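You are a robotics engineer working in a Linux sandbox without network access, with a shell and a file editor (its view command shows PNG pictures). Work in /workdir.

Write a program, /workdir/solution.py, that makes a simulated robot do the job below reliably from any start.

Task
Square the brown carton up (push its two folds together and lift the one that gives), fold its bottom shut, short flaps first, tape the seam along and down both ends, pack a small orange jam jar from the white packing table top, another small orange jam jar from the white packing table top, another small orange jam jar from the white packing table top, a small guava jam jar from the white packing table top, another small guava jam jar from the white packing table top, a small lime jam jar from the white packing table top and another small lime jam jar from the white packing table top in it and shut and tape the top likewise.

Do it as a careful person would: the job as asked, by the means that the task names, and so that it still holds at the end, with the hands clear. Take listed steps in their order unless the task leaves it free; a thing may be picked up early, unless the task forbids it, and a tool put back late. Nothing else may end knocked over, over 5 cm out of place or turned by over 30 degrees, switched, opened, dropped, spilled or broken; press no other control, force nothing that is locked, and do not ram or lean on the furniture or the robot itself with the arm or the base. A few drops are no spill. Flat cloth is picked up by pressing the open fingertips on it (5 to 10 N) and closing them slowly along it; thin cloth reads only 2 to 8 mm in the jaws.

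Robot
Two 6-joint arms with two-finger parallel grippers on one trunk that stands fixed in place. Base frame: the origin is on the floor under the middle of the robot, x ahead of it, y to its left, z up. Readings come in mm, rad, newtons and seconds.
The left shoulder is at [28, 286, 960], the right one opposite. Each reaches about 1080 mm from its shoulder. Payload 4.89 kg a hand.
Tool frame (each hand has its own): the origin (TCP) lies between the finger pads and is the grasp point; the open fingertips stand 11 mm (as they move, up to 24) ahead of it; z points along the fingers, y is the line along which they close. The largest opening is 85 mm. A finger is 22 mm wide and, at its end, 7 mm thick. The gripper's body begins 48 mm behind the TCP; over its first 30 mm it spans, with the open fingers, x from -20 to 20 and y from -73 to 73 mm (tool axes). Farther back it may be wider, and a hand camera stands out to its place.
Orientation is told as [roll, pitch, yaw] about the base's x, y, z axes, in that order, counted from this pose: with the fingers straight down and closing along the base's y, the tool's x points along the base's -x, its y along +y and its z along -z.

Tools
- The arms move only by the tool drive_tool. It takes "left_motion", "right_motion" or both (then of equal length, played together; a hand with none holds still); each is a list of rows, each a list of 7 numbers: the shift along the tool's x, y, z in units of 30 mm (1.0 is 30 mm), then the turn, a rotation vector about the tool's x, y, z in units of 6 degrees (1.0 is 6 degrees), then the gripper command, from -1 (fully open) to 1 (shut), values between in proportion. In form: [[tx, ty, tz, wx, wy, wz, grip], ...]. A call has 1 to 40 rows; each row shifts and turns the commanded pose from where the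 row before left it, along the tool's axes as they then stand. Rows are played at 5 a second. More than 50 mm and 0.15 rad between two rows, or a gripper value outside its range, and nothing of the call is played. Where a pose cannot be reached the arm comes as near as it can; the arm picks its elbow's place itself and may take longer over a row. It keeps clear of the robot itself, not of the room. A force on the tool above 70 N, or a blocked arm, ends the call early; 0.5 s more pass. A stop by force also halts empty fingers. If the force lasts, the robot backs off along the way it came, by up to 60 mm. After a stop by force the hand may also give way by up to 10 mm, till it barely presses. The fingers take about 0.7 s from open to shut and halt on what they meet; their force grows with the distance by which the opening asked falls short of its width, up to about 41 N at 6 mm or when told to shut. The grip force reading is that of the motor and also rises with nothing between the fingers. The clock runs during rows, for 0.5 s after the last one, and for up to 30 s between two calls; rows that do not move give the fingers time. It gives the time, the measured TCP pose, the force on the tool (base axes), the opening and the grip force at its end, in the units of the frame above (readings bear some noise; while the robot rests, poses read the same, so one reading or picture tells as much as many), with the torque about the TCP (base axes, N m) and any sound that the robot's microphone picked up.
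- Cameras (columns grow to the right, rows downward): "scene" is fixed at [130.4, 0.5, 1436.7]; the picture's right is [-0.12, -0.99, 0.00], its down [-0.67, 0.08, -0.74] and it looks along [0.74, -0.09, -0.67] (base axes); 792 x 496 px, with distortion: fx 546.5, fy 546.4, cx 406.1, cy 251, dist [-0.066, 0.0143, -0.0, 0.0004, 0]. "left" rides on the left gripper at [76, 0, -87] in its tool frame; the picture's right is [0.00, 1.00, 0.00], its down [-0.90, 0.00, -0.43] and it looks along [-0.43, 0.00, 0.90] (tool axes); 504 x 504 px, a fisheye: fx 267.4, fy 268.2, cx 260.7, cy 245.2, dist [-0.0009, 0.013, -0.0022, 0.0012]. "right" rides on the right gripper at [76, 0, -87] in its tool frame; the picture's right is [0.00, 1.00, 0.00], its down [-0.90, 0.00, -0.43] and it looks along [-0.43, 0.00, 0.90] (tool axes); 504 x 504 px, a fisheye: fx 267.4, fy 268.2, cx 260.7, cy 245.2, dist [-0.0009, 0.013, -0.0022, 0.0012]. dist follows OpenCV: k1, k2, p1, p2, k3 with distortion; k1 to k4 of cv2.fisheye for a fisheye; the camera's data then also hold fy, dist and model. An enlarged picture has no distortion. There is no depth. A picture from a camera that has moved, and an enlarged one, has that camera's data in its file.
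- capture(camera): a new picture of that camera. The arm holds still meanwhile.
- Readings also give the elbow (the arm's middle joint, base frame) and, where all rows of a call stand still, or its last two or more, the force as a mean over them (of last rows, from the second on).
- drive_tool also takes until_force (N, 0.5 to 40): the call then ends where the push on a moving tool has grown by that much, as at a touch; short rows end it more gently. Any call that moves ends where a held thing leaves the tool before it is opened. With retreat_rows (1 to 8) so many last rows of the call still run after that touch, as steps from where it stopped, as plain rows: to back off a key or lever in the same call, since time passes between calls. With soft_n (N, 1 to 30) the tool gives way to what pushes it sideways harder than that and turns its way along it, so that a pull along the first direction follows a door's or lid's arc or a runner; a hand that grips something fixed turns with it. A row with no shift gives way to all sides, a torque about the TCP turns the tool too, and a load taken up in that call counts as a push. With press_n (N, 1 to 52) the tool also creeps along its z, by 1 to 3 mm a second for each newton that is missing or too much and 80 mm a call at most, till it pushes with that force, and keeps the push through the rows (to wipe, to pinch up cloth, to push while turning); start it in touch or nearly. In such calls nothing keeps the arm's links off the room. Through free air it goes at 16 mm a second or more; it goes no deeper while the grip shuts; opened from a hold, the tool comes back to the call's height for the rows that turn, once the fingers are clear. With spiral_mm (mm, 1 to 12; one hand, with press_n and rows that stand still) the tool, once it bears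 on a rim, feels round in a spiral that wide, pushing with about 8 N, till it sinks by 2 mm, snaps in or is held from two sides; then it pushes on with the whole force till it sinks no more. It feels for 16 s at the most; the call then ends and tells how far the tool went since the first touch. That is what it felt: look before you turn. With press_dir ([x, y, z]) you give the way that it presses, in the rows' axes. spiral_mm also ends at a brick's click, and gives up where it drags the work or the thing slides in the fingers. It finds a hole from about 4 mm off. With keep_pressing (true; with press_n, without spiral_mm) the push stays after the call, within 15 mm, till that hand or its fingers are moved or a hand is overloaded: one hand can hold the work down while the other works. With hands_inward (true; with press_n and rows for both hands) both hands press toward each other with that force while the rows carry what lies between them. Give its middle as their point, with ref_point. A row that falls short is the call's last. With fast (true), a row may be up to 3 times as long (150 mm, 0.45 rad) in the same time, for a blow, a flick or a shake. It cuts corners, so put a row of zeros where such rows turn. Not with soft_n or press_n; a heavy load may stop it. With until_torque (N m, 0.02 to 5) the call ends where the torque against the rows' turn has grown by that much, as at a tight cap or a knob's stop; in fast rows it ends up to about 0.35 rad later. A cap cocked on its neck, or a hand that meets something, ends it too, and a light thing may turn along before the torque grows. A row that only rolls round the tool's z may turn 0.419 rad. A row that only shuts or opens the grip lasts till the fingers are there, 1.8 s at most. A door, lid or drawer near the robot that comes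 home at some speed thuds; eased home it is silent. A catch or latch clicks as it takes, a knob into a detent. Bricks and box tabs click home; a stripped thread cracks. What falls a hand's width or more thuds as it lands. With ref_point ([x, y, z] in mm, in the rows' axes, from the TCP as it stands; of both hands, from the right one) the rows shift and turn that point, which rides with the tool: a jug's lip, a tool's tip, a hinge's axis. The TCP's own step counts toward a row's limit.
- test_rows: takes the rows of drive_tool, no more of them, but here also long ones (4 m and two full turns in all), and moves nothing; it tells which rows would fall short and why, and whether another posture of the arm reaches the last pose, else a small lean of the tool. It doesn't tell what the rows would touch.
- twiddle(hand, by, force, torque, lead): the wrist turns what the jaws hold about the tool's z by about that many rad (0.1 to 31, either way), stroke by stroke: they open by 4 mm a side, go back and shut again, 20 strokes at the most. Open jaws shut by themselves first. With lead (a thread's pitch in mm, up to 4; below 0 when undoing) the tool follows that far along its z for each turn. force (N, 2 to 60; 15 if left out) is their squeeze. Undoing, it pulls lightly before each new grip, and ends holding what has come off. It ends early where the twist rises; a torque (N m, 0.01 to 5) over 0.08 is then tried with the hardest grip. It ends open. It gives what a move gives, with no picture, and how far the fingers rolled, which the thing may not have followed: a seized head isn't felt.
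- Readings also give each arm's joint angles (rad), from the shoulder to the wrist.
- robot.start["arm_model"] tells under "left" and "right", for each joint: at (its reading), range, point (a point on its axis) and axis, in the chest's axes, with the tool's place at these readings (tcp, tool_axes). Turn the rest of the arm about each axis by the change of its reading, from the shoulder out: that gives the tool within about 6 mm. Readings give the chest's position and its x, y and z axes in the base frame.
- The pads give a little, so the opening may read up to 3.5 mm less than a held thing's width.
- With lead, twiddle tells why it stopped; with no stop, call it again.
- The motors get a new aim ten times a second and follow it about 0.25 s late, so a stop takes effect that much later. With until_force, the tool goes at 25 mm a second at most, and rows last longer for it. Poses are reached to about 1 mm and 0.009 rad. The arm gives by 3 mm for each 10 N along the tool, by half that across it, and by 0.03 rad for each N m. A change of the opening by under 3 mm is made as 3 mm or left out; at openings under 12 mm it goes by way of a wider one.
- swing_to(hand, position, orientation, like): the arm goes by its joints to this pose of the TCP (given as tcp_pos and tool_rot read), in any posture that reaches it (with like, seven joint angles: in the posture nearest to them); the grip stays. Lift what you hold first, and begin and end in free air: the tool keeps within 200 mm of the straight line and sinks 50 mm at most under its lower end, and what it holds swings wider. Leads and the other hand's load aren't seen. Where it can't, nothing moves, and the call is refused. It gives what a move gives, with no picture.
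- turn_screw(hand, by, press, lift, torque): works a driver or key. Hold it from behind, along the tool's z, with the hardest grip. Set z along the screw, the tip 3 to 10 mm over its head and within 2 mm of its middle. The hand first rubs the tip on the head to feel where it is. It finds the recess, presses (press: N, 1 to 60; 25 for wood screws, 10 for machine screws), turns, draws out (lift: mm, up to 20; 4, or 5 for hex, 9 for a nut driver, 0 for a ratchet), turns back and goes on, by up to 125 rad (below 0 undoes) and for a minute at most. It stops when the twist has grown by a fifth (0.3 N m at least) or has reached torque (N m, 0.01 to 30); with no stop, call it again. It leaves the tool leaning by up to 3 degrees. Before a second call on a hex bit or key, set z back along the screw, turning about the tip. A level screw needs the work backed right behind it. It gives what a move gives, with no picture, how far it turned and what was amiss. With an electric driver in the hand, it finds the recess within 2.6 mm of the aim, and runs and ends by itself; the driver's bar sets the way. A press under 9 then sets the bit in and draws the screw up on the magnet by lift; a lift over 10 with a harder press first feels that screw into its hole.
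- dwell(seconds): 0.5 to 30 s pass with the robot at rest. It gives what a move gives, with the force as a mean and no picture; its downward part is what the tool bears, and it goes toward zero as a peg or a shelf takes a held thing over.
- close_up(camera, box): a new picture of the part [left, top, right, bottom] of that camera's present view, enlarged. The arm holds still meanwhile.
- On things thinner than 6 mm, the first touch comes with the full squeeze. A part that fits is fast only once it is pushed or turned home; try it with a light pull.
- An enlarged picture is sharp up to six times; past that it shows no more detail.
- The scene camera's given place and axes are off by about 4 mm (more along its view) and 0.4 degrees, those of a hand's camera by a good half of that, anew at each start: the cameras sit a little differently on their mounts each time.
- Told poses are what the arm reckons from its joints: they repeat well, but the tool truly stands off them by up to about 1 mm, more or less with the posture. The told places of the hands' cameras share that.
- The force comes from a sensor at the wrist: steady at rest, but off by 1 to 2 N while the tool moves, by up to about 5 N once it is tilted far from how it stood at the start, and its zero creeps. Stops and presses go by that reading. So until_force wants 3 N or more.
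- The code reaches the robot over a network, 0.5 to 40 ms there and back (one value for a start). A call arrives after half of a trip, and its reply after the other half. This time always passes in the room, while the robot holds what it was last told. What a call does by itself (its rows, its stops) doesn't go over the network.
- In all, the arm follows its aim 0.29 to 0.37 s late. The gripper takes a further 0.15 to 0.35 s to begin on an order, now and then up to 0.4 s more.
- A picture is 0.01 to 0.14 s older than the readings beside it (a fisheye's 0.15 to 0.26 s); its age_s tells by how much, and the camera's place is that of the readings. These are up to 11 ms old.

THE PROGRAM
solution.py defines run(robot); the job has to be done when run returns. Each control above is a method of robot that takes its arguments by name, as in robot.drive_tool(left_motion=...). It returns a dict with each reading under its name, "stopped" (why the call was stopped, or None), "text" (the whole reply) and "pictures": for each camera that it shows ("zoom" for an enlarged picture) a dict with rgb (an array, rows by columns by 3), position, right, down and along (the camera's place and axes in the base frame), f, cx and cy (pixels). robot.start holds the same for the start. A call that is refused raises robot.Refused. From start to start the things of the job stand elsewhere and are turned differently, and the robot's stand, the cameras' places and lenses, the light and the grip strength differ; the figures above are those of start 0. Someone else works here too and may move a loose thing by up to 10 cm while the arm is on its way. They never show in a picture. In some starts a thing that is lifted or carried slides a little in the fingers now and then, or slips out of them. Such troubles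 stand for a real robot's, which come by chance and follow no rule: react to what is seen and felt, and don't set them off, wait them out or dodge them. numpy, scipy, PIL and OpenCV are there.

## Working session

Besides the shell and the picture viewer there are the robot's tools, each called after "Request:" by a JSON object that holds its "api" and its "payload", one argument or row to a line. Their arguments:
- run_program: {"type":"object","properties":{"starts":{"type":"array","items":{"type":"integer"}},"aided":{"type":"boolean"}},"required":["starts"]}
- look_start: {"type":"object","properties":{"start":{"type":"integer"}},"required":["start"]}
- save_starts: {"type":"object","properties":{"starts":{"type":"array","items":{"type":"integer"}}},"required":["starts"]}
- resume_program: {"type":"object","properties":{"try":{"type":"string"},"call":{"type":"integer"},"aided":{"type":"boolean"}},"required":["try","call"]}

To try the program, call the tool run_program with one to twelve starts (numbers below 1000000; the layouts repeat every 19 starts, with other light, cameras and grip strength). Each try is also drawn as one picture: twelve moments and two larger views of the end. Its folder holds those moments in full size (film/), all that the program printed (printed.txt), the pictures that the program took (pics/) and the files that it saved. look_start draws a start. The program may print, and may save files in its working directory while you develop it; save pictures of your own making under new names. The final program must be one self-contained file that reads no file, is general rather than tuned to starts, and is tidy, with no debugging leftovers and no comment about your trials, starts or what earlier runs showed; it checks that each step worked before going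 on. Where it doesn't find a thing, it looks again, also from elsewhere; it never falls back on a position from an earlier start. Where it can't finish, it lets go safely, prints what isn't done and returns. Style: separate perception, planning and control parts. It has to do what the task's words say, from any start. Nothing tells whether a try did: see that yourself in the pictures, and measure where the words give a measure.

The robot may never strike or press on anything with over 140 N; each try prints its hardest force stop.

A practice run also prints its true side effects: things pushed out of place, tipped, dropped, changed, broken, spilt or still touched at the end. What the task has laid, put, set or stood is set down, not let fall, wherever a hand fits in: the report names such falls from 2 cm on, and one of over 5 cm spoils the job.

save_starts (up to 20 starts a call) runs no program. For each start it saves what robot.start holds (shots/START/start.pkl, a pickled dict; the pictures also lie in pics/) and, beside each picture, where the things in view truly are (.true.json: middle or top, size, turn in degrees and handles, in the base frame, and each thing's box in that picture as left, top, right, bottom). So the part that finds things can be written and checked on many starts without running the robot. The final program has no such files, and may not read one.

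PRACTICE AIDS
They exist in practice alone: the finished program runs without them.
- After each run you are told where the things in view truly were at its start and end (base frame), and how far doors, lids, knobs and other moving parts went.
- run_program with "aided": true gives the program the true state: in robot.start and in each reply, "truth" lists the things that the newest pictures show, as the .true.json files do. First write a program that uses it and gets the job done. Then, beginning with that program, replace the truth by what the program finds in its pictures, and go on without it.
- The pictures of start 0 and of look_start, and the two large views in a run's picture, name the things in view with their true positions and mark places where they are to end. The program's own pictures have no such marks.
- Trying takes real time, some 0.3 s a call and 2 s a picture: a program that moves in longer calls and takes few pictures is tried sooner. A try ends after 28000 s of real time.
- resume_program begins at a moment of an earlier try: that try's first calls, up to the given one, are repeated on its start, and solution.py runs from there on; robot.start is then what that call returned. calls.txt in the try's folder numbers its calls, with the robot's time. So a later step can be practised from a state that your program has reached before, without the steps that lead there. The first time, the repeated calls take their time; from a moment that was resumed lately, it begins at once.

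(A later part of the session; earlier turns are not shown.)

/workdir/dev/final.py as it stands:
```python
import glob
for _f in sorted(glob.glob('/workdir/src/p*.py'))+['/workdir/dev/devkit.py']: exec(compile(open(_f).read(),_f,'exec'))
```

View /workdir/view/m1.png

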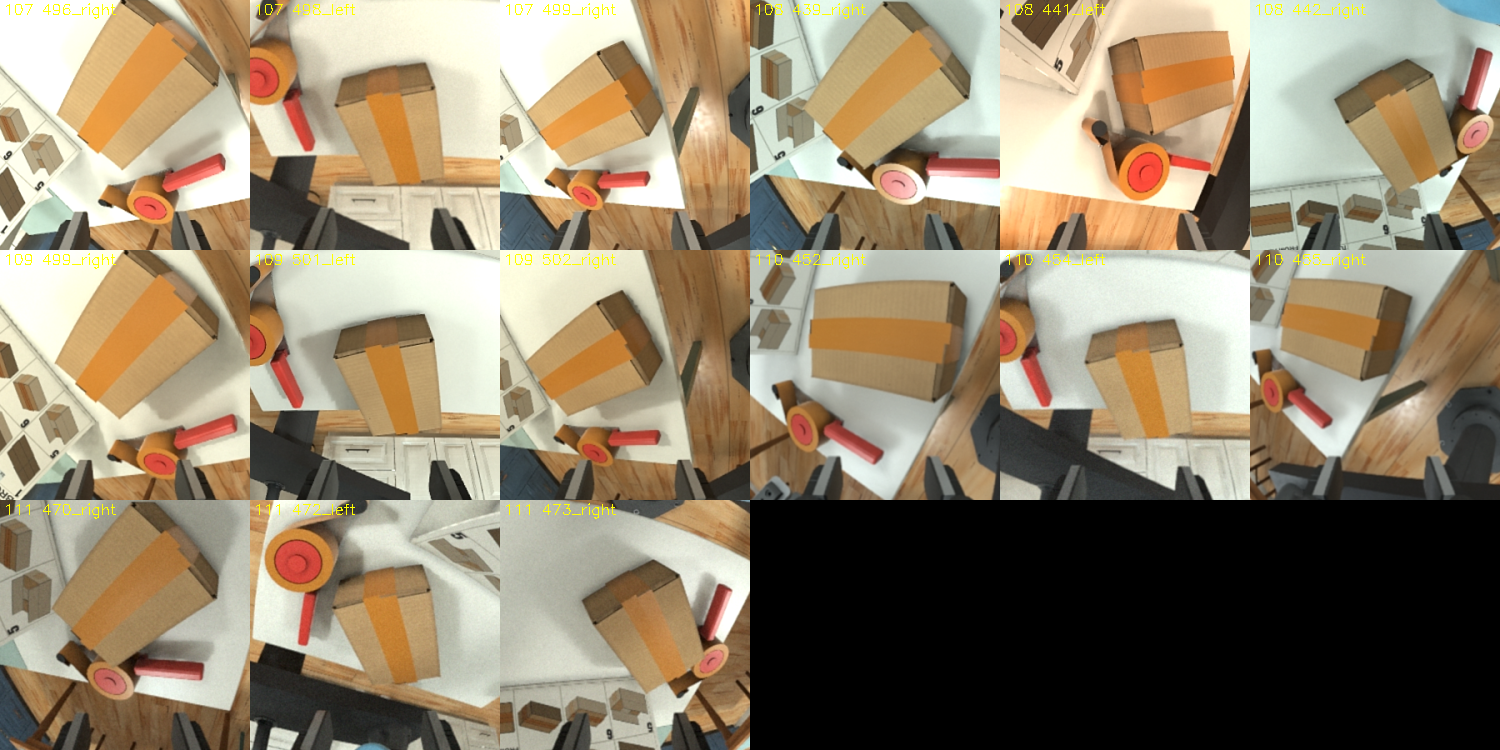

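View /workdir/view/m2.png

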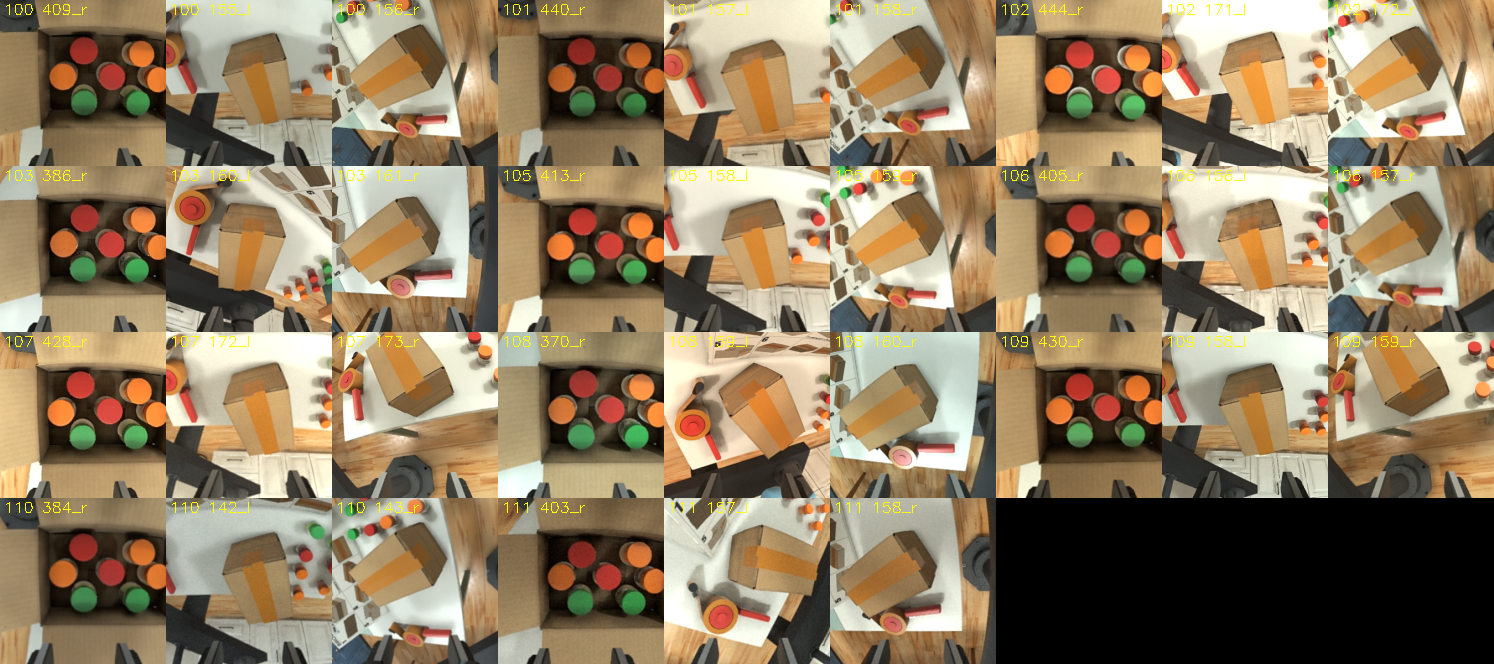

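```bash
cd /workdir && cat runs/070_start104/printed.txt | tail -30; tail -75 runs/070_start104/calls.txt | cut -c1-200; ls src
```

```text
Trying again, as the right hand has lost what it held.
Trying again, as the gun is not found.
Trying again, as the gun is not found.
Trying again, as the gun is not found.
Trying again, as the gun is not found.
Given up, as the gun is not found. Not done: fold the top shut and tape it; leave the tape gun in its place.
412 741.5 s drive_tool
413 743.4 s drive_tool
414 744.9 s drive_tool
415 747.0 s drive_tool
416 747.0 s capture
417 751.3 s drive_tool
418 751.3 s test_rows
419 754.6 s drive_tool
420 761.9 s drive_tool
421 763.2 s drive_tool
422 764.9 s drive_tool
423 767.0 s drive_tool
424 767.0 s capture
425 770.2 s drive_tool
426 770.2 s test_rows
427 773.5 s drive_tool
428 781.2 s drive_tool
429 784.9 s drive_tool
430 786.5 s drive_tool
431 788.5 s drive_tool
432 788.5 s capture
433 792.6 s drive_tool
434 792.6 s test_rows
435 792.6 s capture
436 793.6 s drive_tool
437 794.7 s drive_tool
438 797.4 s drive_tool
439 799.1 s drive_tool
440 801.5 s drive_tool
441 802.5 s drive_tool
442 804.9 s drive_tool
443 804.9 s capture
444 806.3 s drive_tool
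445 806.4 s capture
446 808.8 s drive_tool
447 808.8 s capture
448 810.9 s drive_tool
449 810.9 s capture
450 815.1 s drive_tool
451 817.7 s drive_tool
452 817.7 s capture
453 817.8 s capture
454 820.6 s drive_tool
455 820.6 s capture
456 822.2 s drive_tool
457 822.3 s capture
458 824.3 s drive_tool
459 824.3 s capture
460 826.0 s drive_tool
461 826.0 s capture
462 826.1 s capture
463 828.9 s drive_tool
464 828.9 s capture
465 830.5 s drive_tool
466 830.5 s capture
467 832.6 s drive_tool
468 832.6 s capture
469 834.3 s drive_tool
470 834.3 s capture
471 834.3 s capture
472 837.3 s drive_tool
473 837.3 s capture
474 838.9 s drive_tool
475 838.9 s capture
476 841.0 s drive_tool
477 841.0 s capture
478 842.7 s drive_tool
479 842.7 s capture
480 842.8 s capture
481 845.6 s drive_tool
482 845.7 s capture
483 847.3 s drive_tool
484 847.3 s capture
485 849.3 s drive_tool
486 849.3 s capture
head.txt
p0_geometry.py
p1_model.py
p2_room.py
p3_things.py
p4_plans.py
p4b_layout.py
p5a_views.py
p5b_find.py
p5c_scene.py
p6_control.py
p6b_mover.py
p7_job.py
```

```bash
cd /workdir && grep -n "^def \|^class \|^    def " solution.py | head -250; cat dev/replay.py
```

```text
25:class Trouble(Exception):
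33:def vec(*v):
37:def unit(v):
42:def sin(a):
46:def cos(a):
50:def rx(a):
54:def ry(a):
58:def rz(a):
62:def pose(p=(0, 0, 0), R=None):
70:def shift(x=0.0, y=0.0, z=0.0):
74:def turn(R):
78:def inv(M):
82:def apply(M, points):
86:def heading(M):
90:def wrap(a, period=360.0):
94:def rotvec(R):
98:def blend(a, b, s):
103:def aim_tool(p, z, x):
110:def segment_gap(a, b, c, d):
130:def tip_length(gap):
135:class Solid:
138:    def __init__(self, frame, low, high, cuts=()):
144:    def distance(self, points):
149:class Arm:
162:    def __init__(self, hand, chest):
170:    def place(self):
173:    def joints(self, poses):
193:    def chain(self, q):
217:    def capsules(self, q, gap, held=()):
226:    def own_margin(self, q, ends, radii):
242:class Plan:
245:    def __init__(self, gaps, touch=(), held=None, **notes):
248:    def add(self, name, paths, **pace):
253:    def start(self):
256:    def beside(self, other):
262:    def until(self, name):
269:    def frames(self):
279:class Room:
287:    def __init__(self, chest):
291:    def place_robot(self, chest):
294:    def margins(self, joints, gaps, held, touch=(), others=None):
313:    def padding(self, radii):
316:    def shape(self, hand, q, gap, held):
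320:    def spacing(self, first, second, close=False):
330:    def without(self, *names):
335:    def including(self, **solids):
340:    def clearance(self, points, thing='carton'):
345:    def margin(self, plan, place=None, others=None):
355:    def best(self, plans, place=None, others=None):
366:    def resting(self, plan, place=np.eye(4)):
370:    def parking(self, plan, place=np.eye(4)):
385:class Route:
391:    def __init__(self, room, start, goal, gaps, held, others):
396:    def length(self, a, b):
399:    def line(self, a, b):
402:    def advance(self, a, b):
409:    def sample(self, spread, chance):
418:    def find(self, seed=0):
433:    def shortened(self, knots):
464:def hinge(top, flap):
470:def outline(low, high):
484:def unknown_solids():
489:def table_solids():
493:def surroundings():
500:def leaflet_solids(foot):
505:def gun_solids(gun):
510:def jar_solids(places):
516:def lying_jar_solids(foot):
520:def carried(frame, parts):
530:class Carton:
542:    def but(self, **changes):
546:    def middle(self):
554:    def lying(self):
559:    def top(self):
562:    def panels(self):
576:    def solids(self):
592:def raised(poses, height):
596:def together(waypoints):
600:def slide_plans(flat, goal):
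617:def square_shift(corner):
622:def fold_tips(flat, corner, slope, push, spins):
636:def square_plan(place, corner, spins, slack=0.0):
638:    def at(corner, slope=0):
642:    def moved(poses, left, right):
665:def square_plans(place, corner=2):
669:def stand_way(lying, place):
677:def stand_plans(lying, place, corner=85.0):
691:def flap_tip(frame, angle, radius, lean, clear=0.0, side=0.0, gap=0.0, spin=0, pad=False):
706:def sweep(opened, last):
712:def short_flap_plans(top, opened):
738:def long_flap_plan(hand, top, opened, radii, leans, **tool):
741:    def at(angle, clear=0):
751:def left_flap_plans(top, opened):
759:def two_tips(top, first, second, lean):
773:def right_flap_plans(top, opened):
793:def seam_point(s):
806:def roller_give(tilt, normal):
812:def gun_pose(top, grip, centre, tilt, normal=(0, 0), push=0.0):
823:def tape_plan(top, grip):
827:    def along(s, push=None):
832:    def wall(z, push=last, tilt=-48):
850:def gun_plan(gun):
858:def drag_plans(gun, goal):
868:class Carry:
873:    def __init__(self, start, goal, pitches):
876:    def middle(self, s, clear=0.0):
881:    def swept(self):
885:    def plans(self, hand):
909:def spread_plans(top, pair):
932:def jaw_width(grip):
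937:def pick_plan(foot, grip, backward=False):
947:def pick_plans(place, leans, first=0, backward=False):
954:def lying_pick_plans(foot, leans):
960:def endwise_pick_plans(foot):
966:def jar_parts(grip):
970:def put_plans(feet, grip, height, touch):
981:def pack_plans(top, slot, grip=JAR_UPRIGHT):
990:def look_plans(hand, target, source, now, distance):
1002:def feel_plans(hand, spots):
1016:def roomiest(choices, stages, enough=12.0):
1038:def apart(a, b):
1043:class Layout:
1046:    def __init__(self, room):
1049:    def places(self, angle, jars=()):
1060:    def place_for(self, stages, enough, jars=()):
1073:    def stage(self, plans, *gone):
1077:    def closing(self, carton, opened, gun, *gone):
1100:    def holding(self, pitch):
1103:    def picking(self, carton, jar):
1110:    def bottom_place(self, lying, corner, gun):
1118:    def top_place(self, gun, jars):
1127:    def standing(self, lying, place, corner):
1140:    def squaring_place(self, flat):
1165:    def carrying(self, carry):
1170:    def turning(self, start, pitch, goal):
1194:    def gun_spot(self, gun):
1208:    def jar_spot(self, grip, near):
1229:    def lying_picks(self, foot):
1236:    def easiest_pick(self, places, others, first):
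1257:def tints(rgb):
1262:def white_tint(picture):
1273:class View:
1276:    def __init__(self, camera, picture, frame, white):
1295:    def place(self):
1298:    def changed(self, frame=np.eye(4), mount=np.eye(4)):
1304:    def project(self, points):
1315:    def close_to(self, points):
1319:    def rays(self, pixels):
1327:    def kind(self, pixels):
1333:    def colours(self, pixels):
1337:    def tints_at(self, pixels):
1341:    def without(self, capsules=(), boxes=(), level=0.0):
1353:def grid(*axes):
1357:def placed(x):
1361:def numbers(place):
1365:def colour_score(views, probes, places):
1377:def search(score, centre, spread, count):
1388:def search_place(views, probes, centre, spread, count=2500):
1392:def line(a, b, step=10.0, margin=4.0):
1400:def circle(centre, radius, count=36):
1405:def box_edges(half, step=16.0):
1412:def covered(boxes, eye, points, length=np.inf):
1423:def on_outline(boxes, pieces, eye):
1431:def find_edges(view, pieces, reach):
1451:class Shape:
1462:def nudge(x):
1467:def fit_edges(views, shape, reaches, moved=lambda view, x: view):
1492:def fit_mounts(views, shapes):
1496:    def parts(x):
1499:    def mount(camera, x):
1510:def share(found, least=10):
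1522:def search_table(views, ahead, angle):
1531:def table_shape(back, loose):
1538:    def shown(x, eye):
1545:def fit_table(views, loose):
1547:    def merit(fit):
1555:def find_leaflet(views):
1557:    def face(across, up):
1569:def find_table(views):
1581:def barest_spots(views):
1589:def varied(carton, x):
1593:def carton_shape(guess, loose):
1597:    def pieces(x):
1604:def fit_carton(views, guess, loose):
1610:def search_carton(views, guess, reach):
1617:def find_carton(views, guesses, loose, reach=(130, 130, 35)):
1619:    def better(best, starts):
1637:def gun_shape(gun):
1640:    def shown(x, eye):
1646:def find_gun(views, guess, reach):
1655:def find_in_hand(view, tool, grip, shape, starts, stiff=0.0):
1659:    def slipped(x):
1673:def find_gun_in_hand(view, tool, grip):
1683:def lid_shape(place):
1691:def lid_kind(view, place):
1701:def lid_coloured(view, place):
1710:def fit_lid(view, place):
1716:def lid_scores(view, low, high, floor=0.0, step=2.0):
1733:def find_jars(view, low, high):
1751:def shows_jar(view, foot):
1756:def find_jar_in_hand(view, tool, grip):
1765:def meets_cylinder(start, ways, radius, low, high):
1773:def jar_score(frames, eye, rays, depth):
1784:def find_loose_jar(view, near, reach):
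1806:def tape_contrast(views, top):
1823:def shows_tape(views, top):
1833:def distinct(jars):
1842:class Scene:
1845:    def __init__(self, hands, room):
1852:    def view(self, camera):
1863:    def reframe(self, frame, views=()):
1870:    def start_afresh(self):
1877:    def update(self, **things):
1884:    def find_table(self, views):
1891:    def survey(self, views, loose):
1904:    def calibrate(self, views, doubts):
1911:    def see_carton(self, views, guesses, loose, least):
1918:    def see_gun(self, views, guess, reach=(130, 130, 60)):
1924:    def carton_stayed(self, views):
1928:    def bare(self, view, level):
1935:    def see_loose_jar(self, view, near, reach):
1941:    def forget(self, place):
1944:    def see_jars(self, views):
1965:class Stopped(Trouble):
1969:class Dropped(Trouble):
1973:class Hands:
1978:    def __init__(self, robot):
1984:    def measured(self, hand):
1988:    def pose(self, hand):
1991:    def aim(self, hand):
1994:    def force(self, hand):
1997:    def gap(self, hand):
2000:    def chest(self):
2003:    def call(self, control, **arguments):
2013:    def settle(self, hands):
2019:    def grip(self, gaps, rows=1):
2023:    def take(self, hand, widths, parts=()):
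2030:    def release(self, hand, gap):
2034:    def drop(self, hand):
2039:    def row(self, hand, step):
2043:    def length(self, a, b, speed, spin):
2048:    def move(self, paths, speed=150.0, spin=40.0, rest=0, guard=None, **options):
2065:    def follow(self, paths, speed=240.0, spin=42.0):
2074:    def drive(self, poses, **options):
2100:    def nearest(poses, reached):
2105:    def reaches(self, plan):
2113:    def play(self, plan, *names):
2126:class Mover:
2131:    def __init__(self, hands, room):
2134:    def joints(self, hand, at=None):
# frame and mounts of an unaided run, by replaying its survey (cached)
import sys,time,os,pickle; sys.path.insert(0,'/workdir/dev')
from final import *
class H:
    def __init__(s,R): s.frame=np.eye(4); s.robot=s; s.start={'pictures':{c:R.pic(R.d+f'/pics/000_{c}.png') for c in R.whites}}
    def chest(s): return inv(s.frame)@shift(0,0,960)
def replay(run):
    R=PicRun(run); f=f'/tmp/replay_{os.path.basename(R.d)}.pkl'
    if not os.path.exists(f):
        h=H(R); room=Room(h.chest()); sc=Scene(h,room); ids=R.ids(); ids=[i for i in ids if i[0]<3][-3:]+[i for i in ids if i[0]>=3 and i[1]!='scene']
        def take(n):
            out=[R.view(k,h.frame,c,mount=sc.mounts[c]) for k,c in ids[:n]]; del ids[:n]; return out
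        sc.start_afresh(); V=take(5)
        sc.reframe(inv(h.frame)@LY.tframe(R.start%19),V); sc.survey(V,20)
        for _ in range(2): V+=take(2); sc.survey(V,20)
        sc.reframe(shift(z=740-h.frame[2,3]),V); V=sc.calibrate(V,sc.survey(V,.01)); sc.survey(V,.01)
        pickle.dump((h.frame,sc.mounts,sc.leaflet,sc.gun,sc.jars),open(f,'wb'))
    R.frame,R.mounts,R.leaflet,R.gun,R.jars=pickle.load(open(f,'rb'))
    R.v=lambda k: (lambda c: R.view(k,R.frame,c,mount=R.mounts[c]))(dict(R.ids())[k])
    return R
def overlay(v,c,col=(0,255,0)):
    im=np.clip(v.rgb*1.2,0,255).astype(np.uint8).copy(); sh=carton_shape(c,(1,)*5); P=sh.pieces(sh.start); on=sh.shown(sh.start,v.place)
    for p,o in zip(v.project(P.mean(1)),on):
        if o: cv2.circle(im,tuple(np.rint(p).astype(int).tolist()),1,col,-1)
    return im
```

```bash
cd /workdir && sed -n 2126,2816p solution.py
```

```text
class Mover:
    """Chooses among a step's variants and brings the hands to their start."""

    LEAST = -6.0

    def __init__(self, hands, room):
        self.hands, self.room = hands, room

    def joints(self, hand, at=None):
        return self.room.arms[hand].joints([self.hands.aim(hand) if at is None else at])[0][0]

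    def others(self):
        return {h: (self.joints(h), self.hands.gap(h)) for h in HANDS}

    def choose(self, plans, what, busy=False):
        """The best variant; a hand that has no part in it makes way, unless it is busy."""
        plan, margin = self.room.best(plans, others=self.others())
        if margin < self.room.AMPLE and not busy and len(plan.gaps) == 1:
            alone, free = self.room.best(plans)
            if free > margin + 1:
                self.make_way(alone)
                plan, margin = self.room.best(plans, others=self.others())
        if margin < self.LEAST:
            raise Trouble(f'there is no room to {what}')
        return plan

    def park(self, hand, joints):
        joints = np.r_[joints[:5], self.joints(hand)[5] / 2][None]
        if self.room.margins({hand: joints}, {hand: 85}, self.hands.held, (), self.others())[0] < 0:
            raise Stopped('there is no room to park a hand')
        self.travel({hand: self.room.arms[hand].chain(joints)[0][0]})

    def make_way(self, plan):
        """Park the hand that has no part in this plan clear of it; if the other one bars its way, that goes first."""
        idle = OTHER[next(iter(plan.gaps))]
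        parked = self.room.parking(plan)[0] if len(plan.gaps) == 1 else Arm.PARKINGS[1]
        try:
            self.park(idle, parked)
        except Stopped:
            self.park(OTHER[idle], Arm.PARKINGS[2])
            self.park(idle, parked)

    def travel(self, poses, gaps=None):
        """Go to these poses through free air, and set the openings on the way; if stopped, go by another way."""
        gaps = gaps or {}
        widest = {h: max(self.hands.gap(h), gaps.get(h, 0)) for h in HANDS}
        for attempt in range(3):
            start, goal = {h: self.joints(h) for h in poses}, {h: self.joints(h, M) for h, M in poses.items()}
            way = Route(self.room, start, goal, widest, self.hands.held, self.others()).find(attempt)
            if way is None:
                break
            self.hands.opening.update(gaps)
            with contextlib.suppress(Stopped):
                self.hands.follow({h: [*self.room.arms[h].chain(way[:-1, i])[0], poses[h]] for i, h in enumerate(poses)})
                return self.hands.settle(poses)
        raise Stopped('there is no free way for the arms')

    def withdraw(self, level):
        """After a mishap: draw both hands back from whatever they were at; above this level they go straight up."""
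        for h in HANDS:
            if self.room.margins({h: self.joints(h)[None]}, {h: self.hands.gap(h)}, self.hands.held)[0] < 20:
                back = self.hands.pose(h) @ shift(z=-30 * (self.hands.pose(h)[2, 3] < level))
                with contextlib.suppress(Stopped):
                    self.hands.move({h: [shift(z=8) @ back, shift(z=85) @ back]}, guard=12)

    def begin(self, plans, what, busy=False):
        """Bring the hands to the start of the best variant that is in reach, and return it."""
        plans, cleared = list(plans), busy
        for _ in range(min(len(plans), 4)):
            plan = self.choose(plans, what, busy)
            gaps = {h: gap for h, gap in plan.gaps.items() if h not in self.hands.held}
            with contextlib.suppress(Stopped):
                try:
                    self.travel(plan.start, gaps)
                except Stopped:
                    if cleared:
                        raise
                    cleared = True
                    self.make_way(plan)
                    self.travel(plan.start, gaps)
                if self.hands.reaches(plan):
                    return plan
            plans.remove(plan)
        raise Trouble(f'the arms do not reach to {what}')

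    def look(self, targets, roll=0, distance=340.0, sources=None):
        """Bring these hands to where their cameras see these points, rolled by about that much from now.

        Each looks from the side of its own shoulder, or of its point in sources."""
        sources = sources or {h: arm.place for h, arm in self.room.arms.items()}
        poses, others = {}, {h: state for h, state in self.others().items() if h not in targets}
        for h, target in targets.items():
            plans = look_plans(h, target, sources[h], self.hands.aim(h) @ turn(rz(roll)), distance)
            for plan in plans:
                plan.held = self.hands.held
            plan, margin = self.room.best(plans, others=others)
            if margin > 0:
                poses[h] = plan.start[h]
                others = {**others, h: (self.joints(h, poses[h]), 85)}
        if poses:
            with contextlib.suppress(Stopped):
                self.travel(poses)


# ----------------------------------------------------------------------------
# The job: its steps, each with its check
# ----------------------------------------------------------------------------

class Job:
    TRIES = 4
    FIRM, VAGUE = (1.0, 1, 1, 1, 1), (8.0, 12, 12, 12, 12)     # how well the corner and the upper flaps are known

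    def __init__(self, hands):
        self.hands, self.room = hands, Room(hands.chest())
        self.scene, self.mover, self.layout = Scene(hands, self.room), Mover(hands, self.room), Layout(self.room)
        self.outcomes = []            # how the carton may be left if the step at hand breaks off
        self.site = None              # where the standing carton has room to be worked on
        self.gun_home = None          # where the gun belongs, for as long as it is away from there
        self.kind = self.grip = None  # the kind of the jar taken last; the grip on it, or on the gun
        self.strips = 0               # how many have been begun on the seam at hand

    def steps(self):
        return [('find the things', self.survey),
                ('square the carton up', self.square),
                ('stand the carton bottom up', self.stand),
                ('fold the bottom shut and tape it', self.close),
                ('turn the carton over', self.turn_over),
                ('open the top flaps', self.spread),
                *[(f'pack jar {i + 1} ({kind})', functools.partial(self.pack, kind, slot))
                  for i, (kind, slot) in enumerate(zip(JAR_ORDER, JAR_SLOTS))],
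                ('fold the top shut and tape it', self.close),
                ('leave the tape gun in its place', self.tidy)]

    def persist(self, step):
        """Do a step; after a mishap, get the hands free, look how things stand and do it again."""
        self.outcomes, self.strips = [], 0
        for attempt in range(self.TRIES + 1):
            try:
                if attempt and step != self.survey:
                    self.let_go()
                    self.observe(*self.outcomes, loose=self.VAGUE)
                return step()
            except Trouble as trouble:
                if attempt == self.TRIES:
                    raise
                self.report(trouble)

    def report(self, trouble):
        print(f'Trying again, as {trouble}.')

    def let_go(self):
        """Put down what the hands hold, and draw them back."""
        hands = self.hands
        if 'left' in hands.held and not hands.held['left']:
            hands.move({'left': shift(z=-40) @ hands.aim('left')}, until_force=6)
            hands.release('left', 40)
        self.mover.withdraw(self.scene.carton.top[2, 3])
        if 'left' in hands.held:
            self.return_gun()
        if 'right' in hands.held:
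            self.set_aside()

    # Looking

    def survey(self):
        """Find the table from high up, then the things on it; its height by touch, and how the cameras sit."""
        scene = self.scene
        views = self.find_table()
        scene.survey(views, 20)
        for left, right, roll in (((260, 180), (620, 190), 120), ((150, 200), (500, 200), -240)):
            views += self.look({'left': vec(*left, 0), 'right': vec(*right, 30)}, roll=roll)
            scene.survey(views, 20)
        scene.reframe(shift(z=self.feel_table(barest_spots(views))), views)
        views = scene.calibrate(views, scene.survey(views, 0.01))
        doubts = scene.survey(views, 0.01)
        for left, right in (((350, 200), (650, 280)), ((120, 120), (560, 100)), ((200, 300), (450, 300))):
            if doubts:
                views = views[-2:] + self.look({'left': vec(*left, 0), 'right': vec(*right, 30)})
                doubts = scene.survey(views, 0.01)
        if doubts:
            raise Trouble(f'these are not found: {", ".join(doubts)}')

    def look(self, targets, **how):
        """Views of these points, one from each hand that is named."""
        self.mover.look(targets, **how)
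        return [self.scene.view(h) for h in targets]

    def find_table(self):
        """Returns the views in which it was found."""
        scene, hands = self.scene, self.hands
        scene.start_afresh()
        views = [scene.view(camera) for camera in ('scene', *HANDS)]
        hands.move({h: shift(z=max(350 - hands.aim(h)[2, 3], 0)) @ hands.aim(h) for h in HANDS})
        for left, right in (((680, 150), (620, -330)), ((550, 400), (700, -100)), ((600, -100), (450, -550))):
            views += self.look({'left': vec(*left, 0), 'right': vec(*right, 0)}, distance=500)
            if scene.find_table(views):
                return views
            views = [view for view in views if view.fisheye]      # the robot's head may be in the scene camera's way
        raise Trouble('the packing table is not found')

    def feel_table(self, spots):
        """The height of the table's top."""
        plan = self.mover.begin([plan for h in HANDS for plan in feel_plans(h, spots)], 'feel the table')
        if not self.hands.play(plan, 'lower', 'touch'):
            raise Trouble('the table is not felt')
        (hand,) = plan.gaps
        height = self.hands.pose(hand)[2, 3] - tip_length(self.hands.gap(hand))
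        self.hands.play(plan, 'leave')
        return height

    def observe(self, *guesses, loose=FIRM, free=HANDS):
        """Look at the carton with the hands that are free, from elsewhere too if it is like none of the guesses."""
        guesses, views = guesses or [self.scene.carton], []
        self.scene.update(carton=guesses[0])
        self.room.solids['carton'] = [solid for guess in guesses for solid in guess.solids()]
        for off, least in (((0, 0, 0), CERTAIN), ((60, 60, 60), CERTAIN), ((-60, -40, 100), SURE)):
            views += self.look(dict.fromkeys(free, guesses[0].middle[:3, 3] + off))
            if self.scene.see_carton(views, guesses, loose, least):
                self.scene.see_jars(views)
                self.outcomes = [] if free == HANDS else self.outcomes
                return views
        raise Trouble('the carton is not found as it should be')

    def approach(self, plans, what):
        """Bring the hands to the start of a step on the carton; if it has been moved meanwhile, plan anew."""
        doubted = None
        for _ in range(self.TRIES):
            place, plan = self.scene.carton.place, self.mover.begin(plans(self.scene.carton), what)
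            if self.scene.carton_stayed([self.scene.view(camera) for camera in (*plan.gaps, 'scene')]):
                return plan
            if doubted is not None and apart(doubted, place) < 6:
                return plan
            doubted = place
            self.observe()
        raise Trouble('the carton does not stay in its place')

    # Squaring and standing the carton

    def square(self):
        hands = self.hands
        if self.scene.carton.corner > 70:
            return
        if self.scene.carton.corner < 12:
            self.slide_clear()
        plan = self.approach(lambda carton: square_plans(carton.place, carton.corner), 'square the carton')
        flat, slack = self.scene.carton, 0.0
        hands.play(plan, 'lower', 'beside')
        if flat.corner < 12:
            if not hands.play(plan, 'touch'):
                raise Trouble('the folds are not felt')
            slack = (inv(flat.place) @ (plan.notes['on'] - hands.aim('right')))[0, 3]
        squared = flat.but(place=plan.notes['end'], corner=84)
        self.outcomes = [flat, squared, flat.but(corner=15), flat.but(place=blend(flat.place, squared.place, 0.5), corner=35)]
        hands.play(square_plan(flat.place, flat.corner, plan.notes['spins'], slack), 'push', 'open', 'bend', 'leave')
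        self.observe(squared, loose=(8, 2, 2, 2, 2))
        if self.scene.carton.corner <= 70:
            raise Trouble('the carton does not stay open')

    def slide_clear(self):
        """Slide the flat carton to where the hands have room at both its folds."""
        goal, margin = self.layout.squaring_place(self.scene.carton.place)
        if goal is None:
            raise Trouble('there is no room to square the carton')
        for _ in range(self.TRIES):
            if self.room.best(square_plans(self.scene.carton.place))[1] > margin - 4:
                return
            self.hands.play(self.approach(lambda carton: slide_plans(carton.place, goal), 'slide the carton'))
            self.observe(self.scene.carton.but(place=goal))

    def stand(self):
        hands, carton = self.hands, self.scene.carton
        place, _ = self.layout.bottom_place(carton.lying, carton.corner, self.scene.gun)
        if place is None:
            raise Trouble('there is no room to fold the bottom')
        self.site = place
        if carton.pitch is not None and apart(carton.place, place) < 20:
            return
        plan = self.approach(lambda c: self.layout.standing(c.lying, place, c.corner)[:1], 'stand the carton')
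        hands.play(plan, 'reach')
        if not hands.take('left', (1, 9)):
            hands.release('left', 50)
            raise Trouble('the flap is not in the hand')
        standing, midway = Carton(place, 0, STANDING_CORNER), blend(carton.place, place, 0.5)
        self.outcomes = [carton, standing, standing.but(place=midway), carton.but(place=midway), carton.but(place=place)]
        hands.play(plan, 'turn', 'set')
        hands.release('left', 40)
        hands.play(plan, 'leave')
        self.observe(standing, loose=(5, 3, 3, 3, 3))
        if apart(self.scene.carton.place, place) > 40:
            raise Trouble('the carton does not stand where it should')

    def restore(self):
        """If the carton has been moved off its site, bring it back, unless its long flaps are spread over its walls."""
        carton = self.scene.carton
        off, pitch = apart(carton.place, self.site), 180 * (carton.lower == SHUT)
        back = Carry(carton.place, self.site, (pitch, pitch))
        if np.abs(carton.upper).max() < 20:
            if off > 40:
                (self.turn_over if pitch else self.stand)()
< truncated lines 300-378 >
...)):
            if scene.see_gun(self.look({'left': guess[:3, 3]}), guess, (160, 160, 180)):
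                return
        raise Trouble('the gun is not found')

    def take_gun(self, busy=False):
        scene = self.scene
        for _ in range(self.TRIES):
            expected = scene.gun
            self.mover.begin([gun_plan(expected)], 'take the gun', busy)
            try:
                if not scene.see_gun([scene.view('left')], expected):
                    self.find_gun()
                elif apart(scene.gun, expected) < 15 and self.lift_gun():
                    return
            except Dropped:
                self.hands.move({'left': shift(z=60) @ self.hands.aim('left')})
                self.find_gun()
        raise Trouble('the gun is not in the hand')

    def lift_gun(self):
        """Tells whether it is in the hand."""
        hands, scene, plan = self.hands, self.scene, gun_plan(self.scene.gun)
        hands.move(plan.start)
        if not hands.play(plan, 'reach') and hands.take('left', (19, 26), carried(GUN_GRIP, GUN_PARTS)):
            self.gun_home, self.grip = scene.gun if self.gun_home is None else self.gun_home, GUN_GRIP
            scene.update(gun=None)
            hands.play(plan, 'lift')
            return True
        hands.release('left', 55)
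        hands.move(plan.start)
        return False

    def drag_gun(self, goal):
        hands = self.hands
        plan = self.mover.begin(drag_plans(self.scene.gun, goal), 'drag the gun')
        hands.play(plan, 'reach')
        hands.grip({'left': 0}, 2)
        try:
            hands.play(plan, 'drag')
        finally:
            hands.release('left', 44)
        hands.play(plan, 'leave')
        self.scene.update(gun=goal)
        self.find_gun()

    def measure_gun(self):
        """Find how the gun sits in the hand now."""
        grip, sure = find_gun_in_hand(self.scene.view('left'), self.hands.pose('left'), self.grip)
        if sure >= SURE:
            self.grip, self.hands.held['left'] = grip, carried(grip, GUN_PARTS)
        return sure >= SURE

    def return_gun(self):
        hands, home = self.hands, self.gun_home
        self.mover.travel({'left': shift(z=60) @ home @ self.grip})
        self.measure_gun()
        hands.move({'left': [shift(z=60) @ home @ self.grip, shift(z=14) @ home @ self.grip]}, speed=80)
        hands.move({'left': shift(z=-8) @ home @ self.grip}, speed=15, until_force=3)
        hands.release('left', 55)
        self.scene.update(gun=home)
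        hands.move({'left': hands.aim('left') @ shift(z=-90)})
        if self.scene.see_gun([self.scene.view('left')], home) and apart(self.scene.gun, home) < 30:
            self.gun_home = None

    def tidy(self):
        """Bring the gun to its place, unless it has been seen there."""
        if self.gun_home is not None:
            self.find_gun()
        if self.gun_home is not None and apart(self.scene.gun, self.gun_home) > 30:
            if self.room.margin(gun_plan(self.scene.gun)) < 0:
                self.drag_gun(self.layout.gun_spot(self.scene.gun))
            self.take_gun()
            self.return_gun()
            if self.gun_home is not None:
                raise Trouble('the gun does not lie in its place')

    def lay_tape(self, top, holder):
        """One strip from the near wall to the far one; tells whether it was heard to stick on both and to be cut."""
        hands = self.hands
        hands.play(self.mover.begin([tape_plan(top, self.grip).until('near')], 'tape', True), 'back')
        if not self.measure_gun():
            raise Trouble('the gun does not sit well in the hand')
        hands.play(tape_plan(top, self.grip), 'near')
        free, hands.heard, self.strips = hands.force('left'), '', self.strips + 1
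        self.expect(SPRUNG)
        inward = self.press_roller(top, 'on', free)
        hands.play(tape_plan(inward @ top, self.grip), 'up')
        began = hands.heard.count('rip') > 1
        top = self.press_roller(inward @ top, 'top', free) @ top
        hands.play(tape_plan(inward @ top, self.grip), 'join')
        hands.play(holder, 'aside')
        hands.play(tape_plan(top, self.grip), 'along', 'over')
        hands.heard = ''
        plan = tape_plan(self.press_roller(top, 'round', hands.force('left')) @ top, self.grip)
        hands.play(plan, 'down')
        for tilt in CUT_TILTS:
            if 'snap' not in hands.heard:
                hands.play(plan, f'cut {tilt}')
        hands.play(plan, 'leave')
        return began and 'rip' in hands.heard and 'snap' in hands.heard

    def press_roller(self, top, stroke, free):
        """Set the roller's push on one face right by feel; returns the shift of top with which the plans give that push.

        Once the tape is heard to stick, the push is not made so hard that the gun pries the jaws open."""
        hands, (tilt, normal, wanted) = self.hands, ROLLER_PUSHES[stroke]
        outward, gap, depth, most = top[:3, :3] @ (normal[0], 0, normal[1]), hands.gap('left'), 0.0, wanted + 1.5
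        for attempt in range(self.TRIES + 1):
            hands.play(tape_plan(pose(-depth * outward) @ top, self.grip), stroke)
            lack, stuck = wanted - (hands.force('left') - free) @ outward, 'rip' in hands.heard
            if not stuck and lack < 0.6:
                lack += most - wanted
            if attempt == self.TRIES or lack > -1.5 and (lack < 0.6 + 0.5 * stuck or stuck and hands.gap('left') > gap + 1):
                break
            depth += np.clip(lack * (roller_give(tilt, normal) @ normal), -4, 4)
        return pose(-depth * outward)

    # Turning the carton over and opening its top

    def turn_over(self):
        goal, _ = self.layout.top_place(self.scene.gun, [place for _, place in self.scene.jars])
        if goal is None:
            raise Trouble('there is no room to pack the carton')
        self.site = goal
        for _ in range(2 * self.TRIES):
            carton = self.scene.carton
            if carton.lower == SHUT and apart(carton.place, goal) < 15:
                return
            carry = self.layout.turning(carton.place, 180 if carton.lower == SHUT else carton.pitch, goal)
            if carry is None:
                break
            pitch = carry.pitches[1]
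            self.carry(carry, Carton(carry.goal, lower=SHUT) if abs(pitch) == 180 else Carton(carry.goal, pitch, upper=SHUT))
        raise Trouble('there is no room to turn the carton over')

    def spread(self):
        self.restore()
        for pair in SPREAD_PAIRS:
            def narrow():
                return max(angle for flap, angle in zip(FLAPS, self.scene.carton.upper) if flap in pair) > -35

            if narrow():
                upper = [-SPREAD_REST if flap in pair else angle for flap, angle in zip(FLAPS, self.scene.carton.upper)]
                plan = self.approach(lambda carton: spread_plans(carton.top, pair), 'open the top flaps')
                self.outcomes = [self.scene.carton.but(upper=tuple(upper)), self.scene.carton]
                self.hands.play(plan)
                self.observe(*self.outcomes, loose=(1, 8, 8, 8, 8))
            if narrow():
                raise Trouble('the top flaps do not stay open')

    # Packing

    def pack(self, kind, slot):
        hands, scene = self.hands, self.scene
        if 'right' in hands.lost and not self.retrieve():
            return
        self.take_jar(kind)
        if self.grip[2, 2] > -0.99:
            self.take_jar(kind, self.set_aside())
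        self.grip = JAR_UPRIGHT
        self.mover.begin(pack_plans(scene.carton.top, slot), 'pack a jar')
        self.observe(loose=(1, 4, 4, 4, 4), free=['left'])
        self.measure_jar()
        plan = self.mover.begin(pack_plans(scene.carton.top, slot, self.grip), 'pack a jar')
        self.set_down(plan)
        foot = plan.notes['foot'][:3, 3]
        if not shows_jar(scene.view('right'), foot):
            hands.lost['right'] = foot
            raise Trouble('the jar is not seen in its place')

    def take_jar(self, kind, near=None):
        """Take a standing jar of this kind, the one nearest to near if that is given."""
        hands, mover, scene = self.hands, self.mover, self.scene
        sought = itertools.cycle(((620, 190), (450, 280), (680, 330), (300, 200), (560, 80)))
        missed = []

        def misses(place):
            return sum(np.linalg.norm(place - other) < 12 for other in missed)

        for _ in range(3 * self.TRIES):
            source = self.room.arms['right'].place if near is None else near
            places = sorted((p for k, p in scene.jars if k == kind), key=lambda p: np.linalg.norm(p - source))
            places = [p for p in places if misses(p) < 2]
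            if not places:
                self.look_for_jars(vec(*next(sought), 30))
                continue
            place, plan, margin = self.layout.easiest_pick(places if near is None else places[:1], [p for _, p in scene.jars],
                                                           heading(hands.aim('right') @ turn(DOWN)))
            if margin < mover.LEAST:
                raise Trouble('there is no room to take a jar')
            mover.begin([plan.until('start')], 'take a jar')
            seen = [jar for jar in scene.see_jars([scene.view('right')]) if np.linalg.norm(jar[1] - place) < 12]
            seen += [(kind, place)] * misses(place)           # a jar that leans shows from farther off only
            scene.forget(place)
            if seen and seen[0][0] == kind:
                plan = pick_plan(shift(*seen[0][1]), **plan.notes)
                if self.room.margin(plan) < min(margin - 3, -2):
                    scene.update(jars=scene.jars + seen[:1])
                    continue
                if self.pick(kind, plan):
                    return
            missed.append(place)
            self.look_for_jars(place)
        self.kind, hands.lost['right'] = kind, missed[-1] if missed else vec(*next(sought), 0)
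        raise Trouble(f'no standing {kind} jar could be taken')

    def look_for_jars(self, target):
        self.scene.see_jars(self.look({'right': target}))

    def pick(self, kind, plan):
        """Tells whether the jar is in the hand."""
        hands, grip = self.hands, plan.notes['grip']
        hands.move(plan.start)
        if not hands.play(plan, 'reach') and hands.take('right', jaw_width(grip) + vec(-7, 2), jar_parts(grip)):
            self.kind, self.grip = kind, grip
            hands.play(plan, 'lift')
            return True
        hands.release('right', plan.gaps['right'])
        hands.move(plan.start)
        return False

    def measure_jar(self):
        """Find where the upright jar hangs in the hand now."""
        grip, sure = find_jar_in_hand(self.scene.view('right'), self.hands.pose('right'), JAR_UPRIGHT)
        if sure >= SURE and grip[2, 2] > -cos(10):
            self.grip = grip
            raise Trouble('the jar has turned in the hand')
        if sure >= SURE:
            self.grip = shift(*(20 * UP - apply(JAR_UPRIGHT @ inv(grip), 20 * UP))) @ JAR_UPRIGHT

    def set_down(self, plan):
        """Lower the held jar and let go of it, unless it meets something on the way."""
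        hands = self.hands
        hands.play(plan, 'lower', 'set')
        if hands.pose('right')[2, 3] > plan.notes['at'][2, 3] + 12:
            hands.move(plan.start)
            raise Trouble('the jar has met something')
        hands.release('right', plan.gaps['right'])
        hands.play(plan, 'leave')

    def set_aside(self):
        """Put the held jar on a free spot of the table, standing if that can be done; returns the spot."""
        plan = self.mover.begin(self.layout.jar_spot(self.grip, self.hands.aim('right')[:3, 3]), 'set a jar aside')
        self.set_down(plan)
        foot = plan.notes['foot']
        if foot[2, 2] > 0.5:
            self.scene.update(jars=self.scene.jars + [(self.kind, foot[:3, 3])])
        else:
            self.hands.lost['right'] = foot[:3, 3]
        return foot[:3, 3]

    def retrieve(self):
        """Find the jar that has left the hand and have it stand on the table; tells False if it is in the carton."""
        hands, scene = self.hands, self.scene
        for _ in range(2 * self.TRIES):
            foot = self.find_lost_jar(hands.lost['right'] * (1, 1, 0))
            scene.update(lying=None)
            if foot is None or foot[2, 2] > 0.5:
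                del hands.lost['right']
                scene.update(jars=scene.jars + ([] if foot is None else [(self.kind, foot[:3, 3])]))
                return foot is not None
            hands.lost['right'] = apply(foot, JAR_HEIGHT / 2 * UP)
            plans, hemmed = self.layout.lying_picks(foot)
            if hemmed:
                self.clear_round(foot)
            elif self.take_lying(foot, plans):
                del hands.lost['right']
                self.set_aside()
                if 'right' not in hands.lost:
                    return True
        raise Trouble('the jar that slipped could not be stood up')

    def clear_round(self, foot):
        """Set aside the standing jar that is nearest to the lying one."""
        kind, middle = self.kind, self.hands.lost['right']
        self.scene.update(lying=foot)
        self.take_jar(*min(self.scene.jars, key=lambda jar: np.linalg.norm(jar[1] - middle)))
        self.set_aside()
        self.kind = kind

    def take_lying(self, foot, plans):
        """Tells whether the jar is in the hand; it is left alone if it is not where it was seen."""
        grip = self.mover.begin(plans, 'take a lying jar').notes['grip']
        seen = self.scene.see_loose_jar(self.scene.view('right'), foot[:3, 3], 70)
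        plan = pick_plan(foot if seen is None else seen, grip)
        return np.linalg.norm((plan.start['right'] - self.hands.aim('right')) * (50, 50, 50, 1)) < 25 and self.pick(self.kind, plan)

    def find_lost_jar(self, near):
        """The frame of its foot; None if it left the hand over the carton and is nowhere on the table."""
        scene = self.scene
        over = (np.abs(apply(inv(scene.carton.place), near)[:2]) < OUTSIDE).all()
        scene.forget(near)
        for target, reach in ((near, 130), (vec(600, 200, 0), 230), (vec(350, 200, 0), 230)):
            foot = scene.see_loose_jar(*self.look({'right': target}), target, reach)
            if foot is not None:
                return foot
        if not over:
            raise Trouble('the jar that slipped is not found')
        return None


def run(robot):
    job = Job(Hands(robot))
    steps = job.steps()
    for i, (_, step) in enumerate(steps):
        try:
            job.persist(step)
        except Exception as trouble:
                job.let_go()
            print(f'Given up, as {trouble}. Not done: {"; ".join(name for name, _ in steps[i:])}.')
            return
    print('The carton is packed and taped.')
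```

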